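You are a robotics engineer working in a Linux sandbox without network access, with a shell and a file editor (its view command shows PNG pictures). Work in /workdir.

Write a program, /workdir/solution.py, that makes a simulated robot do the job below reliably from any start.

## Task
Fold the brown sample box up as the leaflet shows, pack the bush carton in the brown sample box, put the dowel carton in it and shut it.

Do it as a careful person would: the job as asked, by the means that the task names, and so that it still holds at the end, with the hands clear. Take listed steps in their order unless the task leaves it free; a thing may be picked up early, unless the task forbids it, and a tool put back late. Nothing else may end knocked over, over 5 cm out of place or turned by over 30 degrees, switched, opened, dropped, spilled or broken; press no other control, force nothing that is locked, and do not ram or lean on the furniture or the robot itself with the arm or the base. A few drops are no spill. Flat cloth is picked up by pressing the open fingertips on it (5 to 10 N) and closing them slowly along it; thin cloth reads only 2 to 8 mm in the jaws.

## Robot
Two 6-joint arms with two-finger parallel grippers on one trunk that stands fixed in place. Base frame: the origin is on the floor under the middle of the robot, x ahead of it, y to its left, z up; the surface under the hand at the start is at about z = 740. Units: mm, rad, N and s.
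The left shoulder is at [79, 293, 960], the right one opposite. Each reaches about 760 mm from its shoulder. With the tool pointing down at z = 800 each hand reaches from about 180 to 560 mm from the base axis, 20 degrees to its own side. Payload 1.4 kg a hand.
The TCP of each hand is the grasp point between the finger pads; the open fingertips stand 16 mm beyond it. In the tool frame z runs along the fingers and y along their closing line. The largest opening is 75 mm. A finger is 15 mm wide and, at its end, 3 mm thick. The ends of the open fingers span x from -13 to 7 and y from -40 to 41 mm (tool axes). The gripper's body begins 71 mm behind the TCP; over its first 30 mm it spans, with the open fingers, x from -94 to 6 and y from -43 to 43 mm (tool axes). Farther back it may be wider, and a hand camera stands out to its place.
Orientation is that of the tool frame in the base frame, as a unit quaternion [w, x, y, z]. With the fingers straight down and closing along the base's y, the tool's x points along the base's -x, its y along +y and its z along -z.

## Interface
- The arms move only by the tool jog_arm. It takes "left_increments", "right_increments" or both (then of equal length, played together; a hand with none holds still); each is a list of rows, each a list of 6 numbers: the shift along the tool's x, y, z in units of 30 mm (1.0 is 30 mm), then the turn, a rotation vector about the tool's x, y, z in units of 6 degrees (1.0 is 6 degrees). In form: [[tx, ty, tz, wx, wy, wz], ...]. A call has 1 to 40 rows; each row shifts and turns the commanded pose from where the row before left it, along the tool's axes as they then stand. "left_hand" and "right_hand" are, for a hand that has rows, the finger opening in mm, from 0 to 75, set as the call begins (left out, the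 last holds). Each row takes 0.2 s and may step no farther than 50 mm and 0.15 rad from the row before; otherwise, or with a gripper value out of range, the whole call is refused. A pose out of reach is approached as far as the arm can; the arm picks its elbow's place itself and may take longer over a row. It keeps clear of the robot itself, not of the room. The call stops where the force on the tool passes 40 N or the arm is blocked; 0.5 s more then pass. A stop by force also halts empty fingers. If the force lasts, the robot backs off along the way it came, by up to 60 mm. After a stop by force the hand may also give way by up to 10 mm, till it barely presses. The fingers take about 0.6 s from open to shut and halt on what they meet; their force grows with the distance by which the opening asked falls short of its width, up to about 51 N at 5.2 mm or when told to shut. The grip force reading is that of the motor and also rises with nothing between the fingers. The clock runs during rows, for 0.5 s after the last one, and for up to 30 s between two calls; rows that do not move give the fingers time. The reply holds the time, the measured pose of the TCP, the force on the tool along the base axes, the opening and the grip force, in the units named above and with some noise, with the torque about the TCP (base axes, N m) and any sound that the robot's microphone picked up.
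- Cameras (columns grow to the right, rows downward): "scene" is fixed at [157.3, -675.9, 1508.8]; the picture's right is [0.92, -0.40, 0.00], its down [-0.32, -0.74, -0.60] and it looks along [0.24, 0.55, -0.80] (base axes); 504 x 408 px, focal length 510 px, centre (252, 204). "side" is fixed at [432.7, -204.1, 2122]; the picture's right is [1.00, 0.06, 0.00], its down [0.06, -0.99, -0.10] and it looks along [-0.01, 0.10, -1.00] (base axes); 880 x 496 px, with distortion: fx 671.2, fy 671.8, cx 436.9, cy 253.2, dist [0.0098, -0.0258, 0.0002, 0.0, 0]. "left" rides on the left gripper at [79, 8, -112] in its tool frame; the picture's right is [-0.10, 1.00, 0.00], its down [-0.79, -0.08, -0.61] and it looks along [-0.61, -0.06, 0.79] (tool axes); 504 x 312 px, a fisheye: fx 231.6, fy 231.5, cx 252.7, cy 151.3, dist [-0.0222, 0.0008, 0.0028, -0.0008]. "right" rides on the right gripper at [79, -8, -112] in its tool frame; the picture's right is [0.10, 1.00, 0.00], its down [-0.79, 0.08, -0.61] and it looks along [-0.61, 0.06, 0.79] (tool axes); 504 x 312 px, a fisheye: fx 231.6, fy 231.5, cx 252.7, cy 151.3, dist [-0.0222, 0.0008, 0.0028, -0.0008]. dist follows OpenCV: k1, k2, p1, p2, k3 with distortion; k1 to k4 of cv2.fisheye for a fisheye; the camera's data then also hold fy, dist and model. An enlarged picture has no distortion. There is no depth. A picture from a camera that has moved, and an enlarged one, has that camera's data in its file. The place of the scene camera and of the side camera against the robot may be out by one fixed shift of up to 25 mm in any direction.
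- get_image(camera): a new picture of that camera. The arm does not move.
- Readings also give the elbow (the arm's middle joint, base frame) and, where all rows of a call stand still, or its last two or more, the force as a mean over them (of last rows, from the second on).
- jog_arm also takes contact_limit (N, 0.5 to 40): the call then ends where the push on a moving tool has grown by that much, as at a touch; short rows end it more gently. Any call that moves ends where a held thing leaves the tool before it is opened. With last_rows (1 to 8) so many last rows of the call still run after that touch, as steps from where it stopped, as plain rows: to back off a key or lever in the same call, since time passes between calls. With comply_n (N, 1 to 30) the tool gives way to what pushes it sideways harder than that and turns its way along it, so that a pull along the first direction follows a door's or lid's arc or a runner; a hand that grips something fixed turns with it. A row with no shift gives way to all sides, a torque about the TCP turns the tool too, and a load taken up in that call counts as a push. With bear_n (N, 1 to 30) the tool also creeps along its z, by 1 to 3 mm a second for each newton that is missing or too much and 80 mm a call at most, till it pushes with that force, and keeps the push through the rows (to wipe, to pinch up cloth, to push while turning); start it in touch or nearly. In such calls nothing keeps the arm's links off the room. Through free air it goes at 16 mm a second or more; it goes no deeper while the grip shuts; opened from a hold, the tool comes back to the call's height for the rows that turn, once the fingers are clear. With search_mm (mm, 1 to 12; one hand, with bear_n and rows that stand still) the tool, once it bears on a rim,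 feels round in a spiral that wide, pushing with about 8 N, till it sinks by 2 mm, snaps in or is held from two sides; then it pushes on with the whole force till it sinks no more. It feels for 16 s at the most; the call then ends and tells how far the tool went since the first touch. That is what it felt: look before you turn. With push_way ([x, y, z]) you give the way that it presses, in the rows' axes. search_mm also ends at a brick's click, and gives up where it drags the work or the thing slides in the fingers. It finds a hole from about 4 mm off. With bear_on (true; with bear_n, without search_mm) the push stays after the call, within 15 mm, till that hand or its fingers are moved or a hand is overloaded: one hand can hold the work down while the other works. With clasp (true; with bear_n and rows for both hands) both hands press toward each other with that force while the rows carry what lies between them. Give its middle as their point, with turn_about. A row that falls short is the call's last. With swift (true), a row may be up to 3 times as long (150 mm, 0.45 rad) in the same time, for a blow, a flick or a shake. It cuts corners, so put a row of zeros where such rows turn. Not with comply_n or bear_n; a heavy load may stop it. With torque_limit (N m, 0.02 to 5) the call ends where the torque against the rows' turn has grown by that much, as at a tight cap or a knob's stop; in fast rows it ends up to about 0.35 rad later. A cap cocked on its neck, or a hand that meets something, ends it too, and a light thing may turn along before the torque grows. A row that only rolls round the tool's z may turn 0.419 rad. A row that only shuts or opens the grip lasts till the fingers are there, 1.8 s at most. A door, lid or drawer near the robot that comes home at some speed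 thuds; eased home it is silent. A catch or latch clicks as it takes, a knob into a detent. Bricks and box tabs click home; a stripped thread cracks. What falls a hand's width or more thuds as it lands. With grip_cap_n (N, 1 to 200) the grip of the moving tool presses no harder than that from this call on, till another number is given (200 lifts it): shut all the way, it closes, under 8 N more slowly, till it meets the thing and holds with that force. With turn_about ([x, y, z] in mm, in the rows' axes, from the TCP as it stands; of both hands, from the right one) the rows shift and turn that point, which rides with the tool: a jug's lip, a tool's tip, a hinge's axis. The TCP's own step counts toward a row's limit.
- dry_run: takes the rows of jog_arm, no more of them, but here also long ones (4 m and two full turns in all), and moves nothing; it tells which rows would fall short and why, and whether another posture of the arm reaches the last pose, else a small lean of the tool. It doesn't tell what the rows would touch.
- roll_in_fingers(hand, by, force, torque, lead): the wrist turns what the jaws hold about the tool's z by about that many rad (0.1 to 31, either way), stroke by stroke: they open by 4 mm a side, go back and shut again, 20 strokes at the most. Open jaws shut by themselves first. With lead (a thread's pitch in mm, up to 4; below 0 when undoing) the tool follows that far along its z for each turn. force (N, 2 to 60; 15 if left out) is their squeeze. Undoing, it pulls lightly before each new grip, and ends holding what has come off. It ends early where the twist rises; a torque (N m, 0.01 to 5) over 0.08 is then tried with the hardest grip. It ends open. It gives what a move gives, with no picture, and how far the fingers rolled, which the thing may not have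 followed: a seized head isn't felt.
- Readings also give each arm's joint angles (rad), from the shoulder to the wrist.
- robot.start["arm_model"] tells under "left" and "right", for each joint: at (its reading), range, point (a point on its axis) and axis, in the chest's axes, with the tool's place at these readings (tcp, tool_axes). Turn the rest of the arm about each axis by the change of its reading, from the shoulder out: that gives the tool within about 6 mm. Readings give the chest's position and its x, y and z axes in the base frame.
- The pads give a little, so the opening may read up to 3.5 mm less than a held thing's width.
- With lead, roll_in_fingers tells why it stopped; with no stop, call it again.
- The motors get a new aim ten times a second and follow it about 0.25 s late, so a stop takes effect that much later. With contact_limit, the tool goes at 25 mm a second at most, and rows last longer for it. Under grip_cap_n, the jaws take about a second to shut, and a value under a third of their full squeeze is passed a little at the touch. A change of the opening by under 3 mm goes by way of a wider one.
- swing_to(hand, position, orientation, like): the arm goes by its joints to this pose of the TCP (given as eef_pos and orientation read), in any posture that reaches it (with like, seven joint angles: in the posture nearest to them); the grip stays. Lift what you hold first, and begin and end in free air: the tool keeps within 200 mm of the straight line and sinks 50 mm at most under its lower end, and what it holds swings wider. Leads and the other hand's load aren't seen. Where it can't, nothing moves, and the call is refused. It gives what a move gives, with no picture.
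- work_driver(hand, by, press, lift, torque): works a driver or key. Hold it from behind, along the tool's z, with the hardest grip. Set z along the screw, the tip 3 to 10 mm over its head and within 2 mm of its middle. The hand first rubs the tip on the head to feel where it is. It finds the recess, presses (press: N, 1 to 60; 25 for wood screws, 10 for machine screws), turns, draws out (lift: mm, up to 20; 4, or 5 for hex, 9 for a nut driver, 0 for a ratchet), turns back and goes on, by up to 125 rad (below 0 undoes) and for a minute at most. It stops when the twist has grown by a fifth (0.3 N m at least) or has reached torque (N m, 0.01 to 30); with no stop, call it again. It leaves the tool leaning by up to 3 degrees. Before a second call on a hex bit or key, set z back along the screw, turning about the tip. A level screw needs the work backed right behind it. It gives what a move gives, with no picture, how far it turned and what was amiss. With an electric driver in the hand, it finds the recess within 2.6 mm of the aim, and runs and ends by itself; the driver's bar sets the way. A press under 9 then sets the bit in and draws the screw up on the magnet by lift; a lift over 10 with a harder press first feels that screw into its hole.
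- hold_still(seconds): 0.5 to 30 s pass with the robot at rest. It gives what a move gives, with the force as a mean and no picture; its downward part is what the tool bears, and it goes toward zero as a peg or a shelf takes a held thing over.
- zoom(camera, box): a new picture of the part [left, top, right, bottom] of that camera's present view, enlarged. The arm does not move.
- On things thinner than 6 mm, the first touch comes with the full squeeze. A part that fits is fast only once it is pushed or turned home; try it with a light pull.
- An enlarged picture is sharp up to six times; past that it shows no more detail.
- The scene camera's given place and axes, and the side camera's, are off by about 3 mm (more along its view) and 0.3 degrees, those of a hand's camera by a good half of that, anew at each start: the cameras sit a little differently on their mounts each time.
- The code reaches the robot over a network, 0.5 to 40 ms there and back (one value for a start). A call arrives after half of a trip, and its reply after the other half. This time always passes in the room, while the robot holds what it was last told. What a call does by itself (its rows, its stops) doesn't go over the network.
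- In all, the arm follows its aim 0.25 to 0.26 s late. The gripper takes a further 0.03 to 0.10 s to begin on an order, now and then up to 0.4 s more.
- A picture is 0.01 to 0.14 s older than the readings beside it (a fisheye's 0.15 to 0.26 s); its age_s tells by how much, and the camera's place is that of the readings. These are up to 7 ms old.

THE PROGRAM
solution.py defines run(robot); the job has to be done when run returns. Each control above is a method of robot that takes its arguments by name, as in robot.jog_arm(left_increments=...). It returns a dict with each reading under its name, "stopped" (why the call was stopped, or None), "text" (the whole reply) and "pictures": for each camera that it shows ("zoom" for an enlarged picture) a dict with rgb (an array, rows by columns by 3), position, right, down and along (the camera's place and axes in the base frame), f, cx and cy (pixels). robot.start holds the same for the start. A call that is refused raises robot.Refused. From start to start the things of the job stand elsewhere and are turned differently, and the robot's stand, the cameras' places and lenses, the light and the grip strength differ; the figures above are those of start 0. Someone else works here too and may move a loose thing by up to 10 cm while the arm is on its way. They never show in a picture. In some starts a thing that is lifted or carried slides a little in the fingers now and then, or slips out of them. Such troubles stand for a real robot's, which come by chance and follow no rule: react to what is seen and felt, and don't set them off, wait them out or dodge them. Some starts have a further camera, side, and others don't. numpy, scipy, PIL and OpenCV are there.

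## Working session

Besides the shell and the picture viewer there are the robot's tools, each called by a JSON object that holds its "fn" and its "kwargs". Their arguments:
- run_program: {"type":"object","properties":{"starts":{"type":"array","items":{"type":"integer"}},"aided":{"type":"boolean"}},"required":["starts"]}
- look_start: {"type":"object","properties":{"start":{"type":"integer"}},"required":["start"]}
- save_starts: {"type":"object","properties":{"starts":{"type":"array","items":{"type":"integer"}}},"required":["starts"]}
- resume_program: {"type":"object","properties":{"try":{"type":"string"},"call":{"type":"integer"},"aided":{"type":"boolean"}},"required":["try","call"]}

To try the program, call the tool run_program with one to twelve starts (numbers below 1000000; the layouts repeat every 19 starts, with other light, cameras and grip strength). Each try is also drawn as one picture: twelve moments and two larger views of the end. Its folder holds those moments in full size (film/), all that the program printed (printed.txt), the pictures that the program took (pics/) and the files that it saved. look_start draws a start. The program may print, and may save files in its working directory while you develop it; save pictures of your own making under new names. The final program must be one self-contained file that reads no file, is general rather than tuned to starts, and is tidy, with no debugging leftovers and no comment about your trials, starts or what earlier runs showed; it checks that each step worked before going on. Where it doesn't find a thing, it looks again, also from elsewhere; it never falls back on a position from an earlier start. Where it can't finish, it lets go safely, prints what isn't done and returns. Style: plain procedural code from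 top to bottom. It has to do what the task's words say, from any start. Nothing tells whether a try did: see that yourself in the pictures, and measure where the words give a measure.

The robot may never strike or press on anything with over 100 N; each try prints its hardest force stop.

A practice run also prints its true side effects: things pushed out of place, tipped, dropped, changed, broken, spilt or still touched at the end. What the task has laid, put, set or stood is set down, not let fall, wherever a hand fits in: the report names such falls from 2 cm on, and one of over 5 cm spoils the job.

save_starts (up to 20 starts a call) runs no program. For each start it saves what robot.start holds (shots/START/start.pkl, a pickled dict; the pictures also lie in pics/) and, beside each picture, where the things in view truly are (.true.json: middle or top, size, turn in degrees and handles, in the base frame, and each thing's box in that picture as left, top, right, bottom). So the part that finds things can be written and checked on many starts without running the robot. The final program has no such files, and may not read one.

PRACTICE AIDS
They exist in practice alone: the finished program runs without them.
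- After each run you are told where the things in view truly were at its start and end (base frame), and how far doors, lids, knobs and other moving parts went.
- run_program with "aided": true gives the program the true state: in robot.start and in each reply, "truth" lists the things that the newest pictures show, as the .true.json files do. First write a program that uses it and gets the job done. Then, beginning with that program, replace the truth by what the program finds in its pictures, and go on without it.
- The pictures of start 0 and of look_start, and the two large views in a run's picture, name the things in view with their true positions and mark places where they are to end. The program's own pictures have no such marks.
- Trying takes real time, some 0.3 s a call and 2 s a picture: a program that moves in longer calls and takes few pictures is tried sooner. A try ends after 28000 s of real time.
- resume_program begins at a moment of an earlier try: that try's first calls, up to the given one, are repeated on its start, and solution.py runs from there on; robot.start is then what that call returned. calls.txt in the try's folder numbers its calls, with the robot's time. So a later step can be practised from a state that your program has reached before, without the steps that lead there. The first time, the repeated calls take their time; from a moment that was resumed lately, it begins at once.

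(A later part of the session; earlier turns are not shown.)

View /workdir/start0/pics/000_side.png

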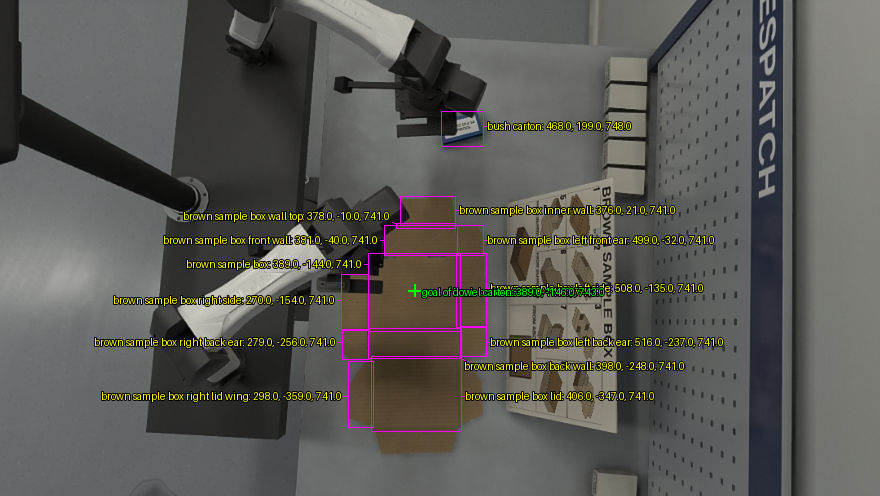

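```bash
cd /workdir; ls dev/v | head -100; ls runs | head -100; ls dev/parts; cat dev/wrap.py
```

```text
a.png
all_scene.png
all_side.png
b.png
l1.png
ortho.png
002_start5
003_start0
004_start0
005_start0
006_start0
007_start0
008_start0
009_start0
010_start0
011_start0
012_start0
013_start0
014_start0
015_start0
016_start0
017_start0
018_start0
019_start0
020_start0
021_start0
022_start0
023_start0
024_start0
025_start0
026_start0
027_start0
028_start0
029_start0
030_start0
031_start0
032_start0
033_start0
034_start0
035_start0
036_start0
037_start0
038_start0
039_start0
040_start0
041_start0
042_start0
043_start0
044_start0
045_start0
046_start0
047_start0
048_start0
049_start0
050_start0
051_start0
052_start0
053_start0
054_start0
055_start0
056_start0
057_start0
058_start0
059_start0
060_start0
061_start0
062_start0
062_start1
062_start15
062_start2
062_start5
062_start7
063_start1
063_start15
063_start5
063_start7
064_start15
064_start2
064_start7
064_start9
065_start15
065_start2
065_start7
065_start9
066_start3
066_start4
066_start6
066_start8
067_start3
067_start4
067_start6
067_start8
068_start3
068_start4
068_start6
068_start8
069_start3
069_start4
069_start6
069_start8
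070_start10
070_start11
070_start12
070_start15
071_start13
071_start14
a_base.py
b_vision.py
c_setup.py
d_fold.py
e_shut.py
z_run.py
"""development wrapper: logs calls, pictures and state; not part of the final program"""
import sys,glob,copy,pickle,time,types,traceback,os
import numpy as np
np.set_printoptions(suppress=True,linewidth=220)
def build():
    src='\n\n'.join(open(f).read().rstrip('\n')+'\n' for f in sorted(glob.glob('/workdir/dev/parts/*.py')))
    return src
def load(src=None,path='<sol>'):
    m=types.ModuleType('sol');exec(compile(src or build(),path,'exec'),m.__dict__);return m
NAMES={'right side':'near side','left side':'far side','right front ear':'near front ear','left front ear':'far front ear','right back ear':'near back ear','left back ear':'far back ear','front wall':'front','wall top':'top','inner wall':'inner','back wall':'back','lid':'lid','right lid wing':'near wing','left lid wing':'far wing','lid flap':'flap'}
def truth(t,side=1):
    """(place, angles, cartons, tilt) in the virtual world"""
    if not t: return None,{},{},0
    d={e['name']:e for e in t};ang={};P=[];Q=[]
    for k,n in NAMES.items():
        e=d.get('brown sample box '+k)
        if e is None: continue
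        if side<0: n=n.replace('near','@').replace('far','near').replace('@','far')
        ang[n]=e['now']
        p={'near side':(91.5,0),'far side':(-91.5,0),'front':(0,-76.5),'back':(0,76.5)}.get(n)
        if p: P.append(p);Q.append(np.array(e['pivot'][:2])*(1,side))
    b=d.get('brown sample box');place=None
    if b: P.append((0,0));Q.append(np.array(b['centre'][:2])*(1,side))
    if len(P)>1:
        P=np.array(P)@[1,1j];Q=np.array(Q)@[1,1j]
        y=np.angle(((Q-Q.mean())*np.conj(P-P.mean())).sum());c=Q.mean()-P.mean()*np.exp(1j*y)
        place=np.array([c.real,c.imag,np.degrees(y)%360])
    cart={n:np.array([e['centre'][0],side*e['centre'][1],side*e['yaw'],e['centre'][2],e.get('tilt',0)]) for n in ('bush','dowel') for e in [d.get(n+' carton')] if e}
    return place,ang,cart,(b or {}).get('tilt',0)
class Proxy:
    def __init__(s,robot,sol,n=0):
        s.r=robot;s.sol=sol;s.n=n;s.start=robot.start;s.Refused=robot.Refused;s.hist={};s.log=[];s.pics=[];s.marks={};s.truth=robot.start.get('truth');s.t=robot.start.get('time_s',0);s.tag=''
    def state(s): return {k:(v if k in('start','arm','sets') else copy.deepcopy(v)) for k,v in vars(s.sol.S).items() if k not in('robot','reply')}
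    def __getattr__(s,name):
        def call(**a):
            S=s.sol.S;s.hist[s.n]=s.state()
            r=getattr(s.r,name)(**a);s.n+=1;s.t=r.get('time_s',s.t);s.truth=r.get('truth',s.truth)
            st=[f.name for f in traceback.extract_stack()[:-1] if f.filename.endswith('sol.py')]
            e=dict(n=s.n,name=name,args={k:(v if not k.endswith('ments') else len(v)) for k,v in a.items()},r={k:v for k,v in r.items() if k!='pictures'},stack=st,tag=s.tag)
            s.log.append(e)
            for k,p in r.get('pictures',{}).items(): s.pics.append(dict(n=s.n,cam=a.get('camera'),pic=p,stack=st))
            extra=[l for l in r['text'].split('\n') if l and not l.startswith(('left_','right_','time_s','chest','left joints','right joints','stops so far','truth'))]
            if extra and name!='get_image' and name!='zoom' and 'left the tool' not in extra[0]: print(f'  [{s.n}] {st[-4:-2]}',' | '.join(extra)[:170])
            return r
        return call
    def save(s):
        s.hist[s.n]=s.state()
        pickle.dump(dict(hist=s.hist,log=s.log,pics=s.pics,marks=s.marks),open('dev.pkl','wb'))
def folder(run): return glob.glob(f'/workdir/runs/{run:03d}_*')[0]
def data(run): return pickle.load(open(folder(run)+'/dev.pkl','rb'))
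def setup(robot):
    src=build();path=os.path.abspath('sol.py');open(path,'w').write(src);sol=load(src,path)
    return sol,Proxy(robot,sol)
def say(*a): print(*a,file=open('notes.txt','a'))
def instrument(m,P):
    """print what the program believes beside the truth"""
    S=m.S;look=m.look;choose=m.choose
    def short(n): return ''.join(w[0] for w in n.split()[:-1])+n.split()[-1][:4]
    def tr(): return truth(P.truth,S.side)
    def lk(h,*u):
        t=time.time();ok=look(h,*u);p,a,c,tilt=tr()
        d='' if p is None else ' d'+str(((S.place-p+180)%360-180).round(1))
        say(f'{P.n} t{P.t:.0f} look {h[0]}',ok if not ok else '',S.place.round().astype(int),d,' '.join(f"{short(n)} {S.angles[n]:.0f}/{a.get(n,float('nan')):.0f}" for n in m.PANELS if n in u or (n in a and abs(a[n]-S.angles[n])>4)),f'tilt{tilt}'*(tilt>1))
        return ok
    m.look=lk
    sc=m.see_carton
    def see(h,name,hover):
        ok=sc(h,name,hover);c=tr()[2].get(name);p=S.cartons[name]
        say(f'{P.n} t{P.t:.0f} carton',name,h[0],ok,p.round().astype(int),'' if c is None else ((p-c[:3]+90)%180-90).round(1));return ok
    m.see_carton=see
    def ch(h,path,options,*a,**k):
        r=choose(h,path,options,*a,**k);who=traceback.extract_stack()[-2].name
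        if not who.startswith('way_to') and (r[1]<5 or P.verbose): say('  choose',who,h[0],r[0],round(r[1]))
        return r
    m.choose=ch;P.verbose=False
class Abort(Exception): pass
def job(robot,steps,resume=None,extra=None,fails=2):
    """steps: names of step functions (or (name,args)); resume: (run, step name or call number)"""
    m,P=setup(robot);S=m.S;t0=time.time();instrument(m,P);m.P=P
    try:
        if resume:
            d=data(resume[0],robot) ;n=d['marks'].get(resume[1],resume[1]);vars(S).update(copy.deepcopy(d['hist'][n] if n not in d.get('at',{}) else d['at'][n]))
            S.robot=P;S.reply=robot.start;P.n=n;P.hist={k:v for k,v in d['hist'].items() if k<=n};P.marks={k:v for k,v in d['marks'].items() if v<=n}
        else: m.begin(P)
        if extra: extra(m,P)
        rt=m.retreat;cnt=[0]
        def retreat():
            cnt[0]+=1
            if cnt[0]>fails: raise Abort()
            rt()
        m.retreat=retreat
        for name in steps:
            P.marks[name]=P.n
            ok=name(m,P) if callable(name) else m.attempt(getattr(m,name))
            if callable(name): del P.marks[name]
            p,a,c,_=truth(P.truth,S.side)
            print(f"== {getattr(name,'__name__',name)} {ok} call {P.n} t{P.t:.0f}",'' if p is None else p.round().astype(int))
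            if ok is False: break
        print('wall',round(time.time()-t0),' '.join(f'{k}:{v:.0f}' for k,v in truth(P.truth,S.side)[1].items()))
    except Abort: print('ABORT',P.n)
    finally: P.save()
def data(run,robot=None):
    fs=glob.glob(f'/workdir/runs/{run:03d}_*') if isinstance(run,int) else glob.glob(f'/workdir/runs/{run}')
    if len(fs)>1: fs=[f for f in fs if f.split('_')[-1]==os.getcwd().split('_')[-1]]
    return pickle.load(open(fs[0]+'/dev.pkl','rb'))
```

View /workdir/dev/v/l1.png

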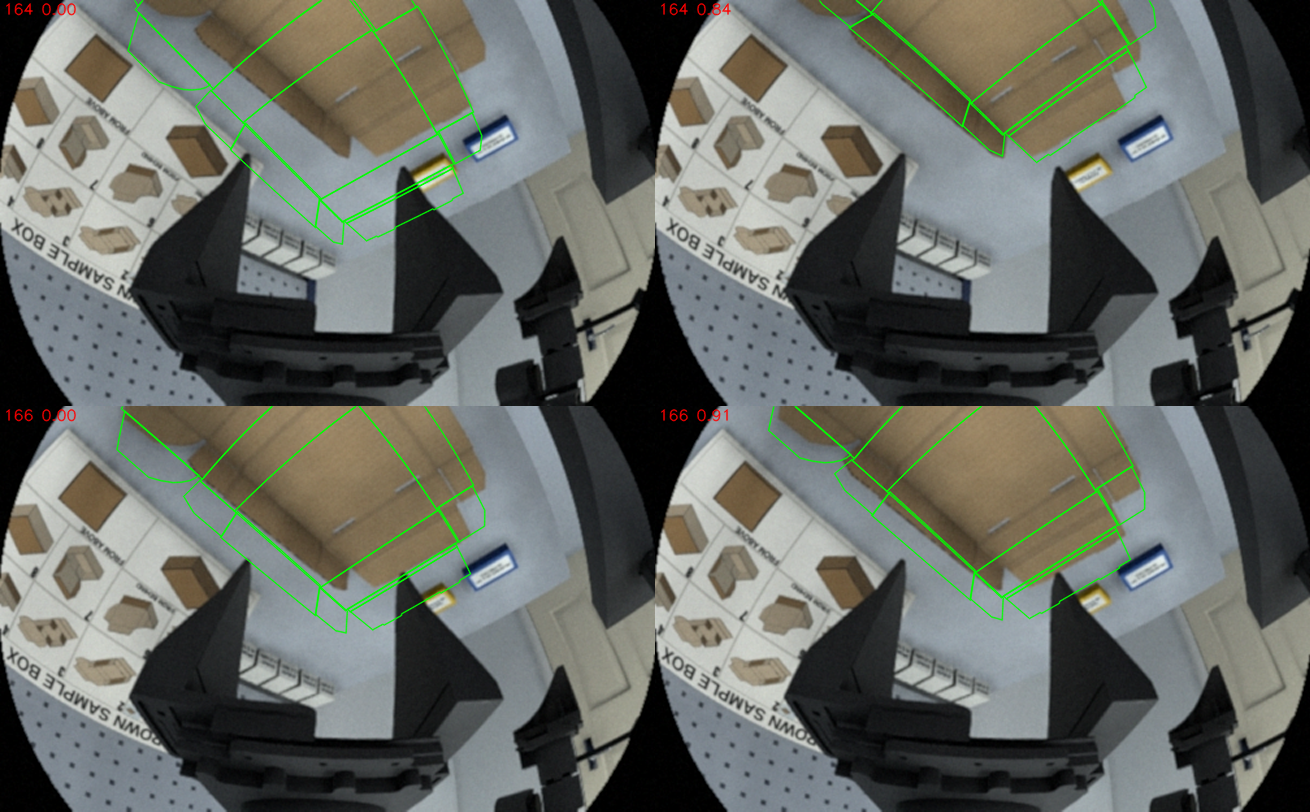

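```bash
cd /workdir; ls runs | tail -60 | tr '\n' ' '; echo; ls runs/002_start5 runs/002_start5/pics runs/003_start0/pics | head -60; cat dev/full.py; cat dev/m.py
```

```text
080_start33 080_start34 080_start42 081_start18 081_start3 082_start38 082_start39 082_start40 082_start41 082_start43 082_start45 082_start46 082_start53 082_start54 082_start55 082_start56 082_start61 083_start40 083_start46 083_start54 083_start55 084_start55 085_start46 086_start55 087_start46 087_start55 087_start58 087_start62 087_start63 087_start66 087_start67 087_start68 087_start69 087_start70 087_start71 087_start72 088_start68 088_start72 088_start73 088_start74 088_start75 088_start76 088_start77 088_start78 088_start79 088_start80 088_start81 088_start82 089_start83 089_start84 089_start85 089_start86 089_start87 089_start88 089_start89 089_start90 089_start91 089_start92 089_start93 089_start94 
runs/002_start5:
calls.txt
film
film.png
pics
printed.txt
solution.py

runs/002_start5/pics:
000_left.json
000_left.png
000_right.json
000_right.png
000_scene.json
000_scene.png
000_side.json
000_side.png
001_zoom.json
001_zoom.png
002_zoom.json
002_zoom.png
003_zoom.json
003_zoom.png
004_zoom.json
004_zoom.png
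005_zoom.json
005_zoom.png
006_zoom.json
006_zoom.png
007_zoom.json
007_zoom.png
008_right.json
008_right.png

runs/003_start0/pics:
000_left.json
000_left.png
000_right.json
000_right.png
000_scene.json
000_scene.png
000_side.json
000_side.png
import sys; sys.path.insert(0,'/workdir/dev')
import wrap
def run(robot):
    wrap.job(robot,['find_blank','park_cartons','lay_out_blank','fold_sides','fold_ears','fold_front','crease_lid','raise_back','pack_bush','pack_dowel','shut_box'],fails=12)
import sys,cv2,numpy as np
# usage: m.py out ncols scale files...
out=sys.argv[1];n=int(sys.argv[2]);sc=float(sys.argv[3])
ims=[]
for f in sys.argv[4:]:
    im=cv2.imread(f)
    if sc!=1: im=cv2.resize(im,None,fx=sc,fy=sc,interpolation=cv2.INTER_CUBIC if sc>1 else cv2.INTER_AREA)
    cv2.putText(im,f.split('/')[-1][:-4],(3,13),0,0.45,(0,0,255),1)
    ims.append(im)
H=max(i.shape[0] for i in ims);W=max(i.shape[1] for i in ims)
ims=[cv2.copyMakeBorder(i,0,H-i.shape[0],0,W-i.shape[1],0) for i in ims]
while len(ims)%n: ims.append(np.zeros_like(ims[0]))
cv2.imwrite(out,np.vstack([np.hstack(ims[k:k+n]) for k in range(0,len(ims),n)]))
```

```bash
cd /workdir; sed -n 63,445p solution.py
```

```text
# ---------------------------------------------------------------- geometry

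def pose(R=np.eye(3), p=(0, 0, 0)):
    T = np.eye(4)
    T[:3, :3], T[:3, 3] = R, p
    return T


def rot(vector):
    return cv2.Rodrigues(np.asarray(vector, float))[0]


def spin(x=0, y=0, z=0):
    return rot(np.radians([x, y, z]))


def rotvec(R):
    v = np.array([R[2, 1] - R[1, 2], R[0, 2] - R[2, 0], R[1, 0] - R[0, 1]]) / 2
    sine = np.linalg.norm(v)
    return v * np.arctan2(sine, (R[0, 0] + R[1, 1] + R[2, 2] - 1) / 2) / max(sine, 1e-12)


def inv(T):
    return pose(T[:3, :3].T, -T[:3, :3].T @ T[:3, 3])


def apply(T, points):
    return np.asarray(points, float) @ T[:3, :3].T + T[:3, 3]


def difference(A, B):
    """Shift and turn from pose A to pose B, in the axes of A."""
    D = inv(A) @ B
    return np.r_[D[:3, 3], rotvec(D[:3, :3])]


def between(A, B, t):
    d = difference(A, B) * t
    return A @ pose(rot(d[3:]), d[:3])


def raised(T, height):
    return pose(p=(0, 0, height)) @ T


def on_table(x, y, yaw):
    return pose(spin(z=yaw), (x, y, TABLE))


def place_of(T):
    return np.array([T[0, 3], T[1, 3], np.degrees(np.arctan2(T[1, 0], T[0, 0])) % 360])


def hinge(axis, point, degrees):
    R = rot(np.radians(degrees) * np.asarray(axis))
    return pose(R, point - R @ point)


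def panel_frames(angles):
    frames = {None: np.eye(4)}
    for name, (parent, point, axis, _) in PANELS.items():
        frames[name] = frames[parent]
        if angles.get(name):
            frames[name] = frames[parent] @ hinge((*axis, 0), (*point, 1.5), angles[name])
    return frames


def facing(azimuth, pitch=0, roll=0):
    """Fingers down and the camera toward this azimuth; with pitch > 0 the fingertips lead that way."""
    return spin(z=azimuth) @ spin(y=-pitch) @ spin(x=roll) @ np.diag([1, -1, -1])


def at(R, point, tip=TIP):
    """The tool pose that brings this point of the tool to that place."""
    return pose(R, point - R @ tip)


def push(T, force=(0, 0, 0), tip=TIP):
    """A waypoint: a tool pose, and the force (base axes) to exert at a point of the tool."""
    return T, np.r_[force, np.cross(T[:3, :3] @ tip, force) / 1000]


# ---------------------------------------------------------------- the arms

def real(hand):
    return hand if S.side > 0 else OTHER[hand]


def mirrored(T):
    M = np.diag([1, S.side, 1, 1])
    return M @ T @ M


def reading(hand, name):
    return S.reply[f'{real(hand)}_{name}']


def read_pose(hand):
    R = Rotation.from_quat(np.roll(reading(hand, 'orientation'), -1)).as_matrix()
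    return mirrored(pose(R, reading(hand, 'eef_pos')))


def load_arms(side):
    S.side = side
    S.arm, S.error, S.command, S.goal, S.joints, S.bias, S.settled = ({} for _ in range(7))
    for hand in HANDS:
        model = S.start['arm_model'][real(hand)]
        chest = np.array(S.start['chest position'])
        points = (np.array(model['point'])[JOINTS] + chest) * (1, side, 1)
        axes = np.array(model['axis'])[JOINTS] * (side, 1, side)
        axes /= np.linalg.norm(axes, axis=1, keepdims=True)
        twists = np.zeros((6, 4, 4))
        twists[:, :3, :3] = np.cross(np.eye(3), axes[:, None])
        twists[:, :3, 3] = np.cross(points, axes)
        u, _, vt = np.linalg.svd(np.array(model['tool_axes']).T)
        low, high = np.array(model['range'])[JOINTS].T
        S.arm[hand] = SimpleNamespace(at=np.array(model['at'])[JOINTS], low=low, high=high, points=points,
                                      axes=axes, twists=twists, tool=mirrored(pose(u @ vt, model['tcp'] + chest)))
        S.error[hand] = np.zeros(21)
        restart(hand)


def forward(hand, q):
    """Tool pose, points on the joint axes, and the axes, by the robot's own model."""
    arm = S.arm[hand]
    d = (q - arm.at)[:, None, None]
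    steps = np.eye(4) + np.sin(d) * arm.twists + (1 - np.cos(d)) * (arm.twists @ arm.twists)
    F = np.array(list(accumulate(steps, np.matmul)))
    R = F[:, :3, :3]
    return F[-1] @ arm.tool, (R @ arm.points[..., None])[..., 0] + F[:, :3, 3], (R @ arm.axes[..., None])[..., 0]


def jacobian(T, points, axes):
    return np.c_[np.cross(axes, T[:3, 3] - points), axes].T


def inverse(hand, goal, q):
    arm = S.arm[hand]
    weight = np.array([1, 1, 1, 200, 200, 200])
    for _ in range(40):
        T, points, axes = forward(hand, q)
        miss = weight * np.r_[goal[:3, 3] - T[:3, 3], rotvec(goal[:3, :3] @ T[:3, :3].T)]
        if np.linalg.norm(miss) < 0.05:
            break
        J = weight[:, None] * jacobian(T, points, axes)
        d = np.linalg.solve(J.T @ J + 25 * np.eye(6), J.T @ miss)
        q = q + d * min(1, 0.5 / abs(d).max())
        q[[2, 4]] = np.clip(q, arm.low, arm.high)[[2, 4]]
        q[5] = (q[5] + np.pi) % (2 * np.pi) - np.pi
    return q, np.linalg.norm(miss)


def gravity(hand, q):
    """The torque that the arm's own weight puts on each joint."""
    T, points, axes = forward(hand, q)
    centres = np.r_[(points[1:5] + points[2:]) / 2, [apply(T, (-40, 0, -90))]]
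    weights = np.triu(np.ones((6, 5)), -1) * (1.47, 0.98, 0.47, 0.4, 0.55) * 9.81
    lever = weights @ centres - weights.sum(1, keepdims=True) * points
    return (lever[:, 0] * axes[:, 1] - lever[:, 1] * axes[:, 0]) / 1000


def true_pose(hand, q, error=None):
    """Where the tool really is at these joint readings."""
    e = S.error[hand] if error is None else error
    return pose(p=e[6:9]) @ forward(hand, q + e[:6] + e[9:15] * gravity(hand, q))[0]


def solve(hand, goal, q):
    """Joint readings at which the tool really is at the goal, and by how much it falls short."""
    e, arm = S.error[hand], S.arm[hand]
    q, miss = inverse(hand, pose(p=-e[6:9]) @ goal, q + e[:6])
    q = q - e[:6] - e[9:15] * gravity(hand, q - e[:6])
    return q, miss + 200 * abs(q - np.clip(q, arm.low, arm.high)).sum()


def read_joints(hand):
    return inverse(hand, read_pose(hand), np.array(reading(hand, 'joint angles'))[JOINTS])[0]


def where(hand):
    return true_pose(hand, read_joints(hand))


def restart(hand):
    """Go on from the measured pose, as the robot does after a stop."""
    S.command[hand], S.joints[hand] = read_pose(hand), read_joints(hand)
    S.goal[hand], S.bias[hand], S.settled[hand] = push(where(hand)), np.zeros(6), 0


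def settle(hand):
    """The robot's commanded pose is not told, but in free air the readings scatter round it."""
    S.settled[hand] += 1
    S.command[hand] = between(S.command[hand], read_pose(hand), max(1 / S.settled[hand], 0.15))


def give(hand, q, wrench):
    """How far beyond q the soft joints must be sent so that the tool exerts this wrench."""
    return jacobian(*forward(hand, q)).T @ (wrench / (1000, 1000, 1000, 1, 1, 1)) / STIFFNESS


def trim(hand, share=1.0):
    """Add what the joints still lack to the orders that follow."""
    S.bias[hand] = S.bias[hand] + share * (S.joints[hand] - read_joints(hand))


def pieces(A, B, step, turn):
    d = difference(A, B)
    return int(np.ceil(max(1, np.linalg.norm(d[:3]) / step, np.degrees(np.linalg.norm(d[3:])) / turn)))


def waypoints(path):
    return [w if isinstance(w, tuple) else push(w) for w in (path if isinstance(path, list) else [path])]


def refined(hand, path, step, turn):
    (A, a), rows = S.goal[hand], []
    for B, b in waypoints(path):
        n = max(pieces(A, B, step, turn), int(np.ceil(np.linalg.norm((b - a)[:3]) / 2)))
        rows += [(between(A, B, t), a + (b - a) * t) for t in np.arange(1, n + 1) / n]
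        A, a = B, b
    return rows


def plan_rows(ways, slack):
    """For each row: its waypoint's number, and each hand's increments, command and joints."""
    rows, command, joints = [], dict(S.command), dict(S.joints)
    for k, goals in enumerate(zip(*ways.values())):
        aims = {}
        for hand, (T, wrench) in zip(ways, goals):
            joints[hand], miss = solve(hand, T, joints[hand])
            if miss > slack:
                raise RuntimeError(f'the {real(hand)} hand cannot reach its goal')
            q = joints[hand] + give(hand, joints[hand], wrench) + S.bias[hand]
            aims[hand] = forward(hand, np.clip(q, S.arm[hand].low + 0.01, S.arm[hand].high - 0.01))[0]
        for left in range(max(pieces(command[hand], aims[hand], 48, 8.4) for hand in ways), 0, -1):
            row = {}
            for hand in ways:
                T = between(command[hand], aims[hand], 1 / left)
                d = difference(mirrored(command[hand]), mirrored(T))
                row[hand] = (np.r_[d[:3] / 30, np.degrees(d[3:]) / 6].tolist(), T, joints[hand])
                command[hand] = T
            rows.append((k, row))
    return rows


def play(ways, options, slack):
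    """Send the rows. Where the robot stops, return the waypoint's number and the reason."""
    rows = plan_rows(ways, slack)
    for first in range(0, len(rows), 40):
        part = rows[first:first + 40]
        orders = {f'{real(hand)}_increments': [row[hand][0] for _, row in part] for hand in ways}
        S.reply = S.robot.jog_arm(**orders, **options)
        k, row = part[-1]
        for hand in ways:
            (_, S.command[hand], S.joints[hand]), S.goal[hand] = row[hand], ways[hand][k]
        if S.reply['stopped']:
            number = re.search(r'row (\d+)', S.reply['stopped'])
            return part[min(int(number[1]), len(part)) - 1 if number else -1][0], S.reply['stopped']
        if 'out of reach' in S.reply['text']:
            return k, 'a row fell short'
    return None


def take_stop(reason):
    """After a stop both arms go on from where they are. Card that slides in the fingers stops them harmlessly."""
    bias = dict(S.bias)
    for hand in HANDS:
        restart(hand)
    if 'left the tool' not in reason:
        raise RuntimeError(reason)
    S.bias = bias


def move(paths, grip=None, cap=None, step=25, turn=7, still=0, slack=12):
    """Move each hand through its waypoints; the fingers begin to move as the call begins."""
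    ways = {hand: refined(hand, path, step, turn) for hand, path in paths.items()}
    options = {f'{real(hand)}_hand': float(np.clip(w, 0, 75)) for hand, w in (grip or {}).items()}
    if cap:
        options['grip_cap_n'] = cap
    for _ in range(4):
        n = max(map(len, ways.values())) + still
        ways = {hand: way + way[-1:] * (n - len(way)) for hand, way in ways.items()}
        stop = play(ways, options, slack)
        if not stop:
            return
        ways = {hand: ways[hand][stop[0]:] if hand in ways else [S.goal[hand]] for hand in HANDS}
        still = 0
        take_stop(stop[1])
    raise RuntimeError(stop[1])


def fingers(hand, width, cap=None):
    """Open or shut the fingers with the arms at rest."""
    orders = {f'{real(hand)}_increments': [[0] * 6], f'{real(hand)}_hand': float(np.clip(width, 0, 75))}
    S.reply = S.robot.jog_arm(**orders, **({'grip_cap_n': cap} if cap else {}))
    if S.reply['stopped']:
        goals = dict(S.goal)
        take_stop(S.reply['stopped'])
        move(goals)


def wait(seconds):
    S.reply = S.robot.hold_still(seconds=seconds)


def off_shoulder(hand, T):
    """The pose, shifted outward as far as the camera needs to swing past the arm's own shoulder."""
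    outward = (apply(T, CAMERA) - S.arm[hand].points[0]) * (1, 1, 0)
    return pose(p=outward * max(0, 115 / np.linalg.norm(outward) - 1)) @ T


def travel(goals, grip=None, still=0):
    """Through free air by the joints, never under the straight line's height, with the grip cap lifted."""
    paths = {}
    for hand, goal in goals.items():
        q0, z0 = S.joints[hand], S.goal[hand][0][2, 3]
        q1, miss = solve(hand, goal, solve(hand, goal, q0)[0])
        if miss > 1:
            q1 = solve(hand, goal, solve(hand, goal, S.arm[hand].at)[0])[0]
        n = int(np.ceil(abs(q1 - q0).max() / 0.12))
        poses = [(true_pose(hand, q0 + (q1 - q0) * k / n), z0 + (goal[2, 3] - z0) * k / n) for k in range(1, n)]
        paths[hand] = [off_shoulder(hand, raised(T, max(0, z - T[2, 3]))) for T, z in poses] + [goal]
    move(paths, grip, FULL_GRIP if grip else None, step=45, turn=8.2, still=still)
    for hand in goals:
        settle(hand)


def homeward(hand, point):
    """The azimuth from this point to the hand's shoulder."""
    d = S.arm[hand].points[0] - point
    return np.degrees(np.arctan2(d[1], d[0]))


def span(hand, point):
    return np.linalg.norm((S.arm[hand].points[0] - point)[:2])


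def leaning(hand, point, lean, twist=0):
    """Fingertips on this point, the hand leaning toward its shoulder."""
    return at(facing(homeward(hand, point), -lean) @ spin(z=-twist), point)


def spheres(hand, q):
    """Centres and radii of spheres round the gripper's body, its camera and the arm."""
    T, points, _ = forward(hand, q)
    body = [(x, y, -86, 16) for x in (-79, -56, -32, -9) for y in (-28, 0, 28)]
    body += [(-45, 0, z, 32) for z in (-125, -145, -165)] + [(*CAMERA, 22)]
    body = np.array(body + [(x, 0, -123, 10) for x in range(0, 70, 15)], float)
    links = np.r_[np.linspace(points[4], points[3], 4), np.linspace(points[3], points[2], 9)]
    return np.r_[apply(T, body[:, :3]), links], np.r_[body[:, 3], [42] * 4, [34] * 9]


def margin(hand, path, alone=False):
    """About how many mm there are to spare on these waypoints: to joint limits, robot, table and other hand."""
    arm, q, spare = S.arm[hand], S.joints[hand], []
    others, their_radii = spheres(OTHER[hand], S.joints[OTHER[hand]])
    for T, wrench in waypoints(path):
        q, miss = solve(hand, T, solve(hand, T, q)[0])
        if miss > 1:
            return -100 - miss
        sent = q + give(hand, q, wrench)
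        centres, radii = spheres(hand, sent)
        beside_trunk = abs(centres[:, 2] - 830) < 40 + radii
        spare += [200 * min(*(np.minimum(q, sent) - arm.low), *(arm.high - np.maximum(q, sent))) - 10,
                  np.min((centres[:, 0] - radii)[beside_trunk], initial=999) - 190]
        centres, radii = spheres(hand, q)
        spare.append((centres[:, 2] - radii).min() - TABLE + 5)
        if not alone:
            spare.append((np.linalg.norm(centres[:, None] - others, axis=2) - radii[:, None] - their_radii).min() - 28)
    return min(spare)


def choose(hand, path, options, enough=8, alone=False):
    """The first of the options whose path(*option) has enough margin, else the best; and that margin."""
    tried = []
    for option in options:
        tried.append((margin(hand, path(*option), alone), option))
        if tried[-1][0] >= enough:
            break
    return max(tried, key=lambda t: t[0])[::-1]
```

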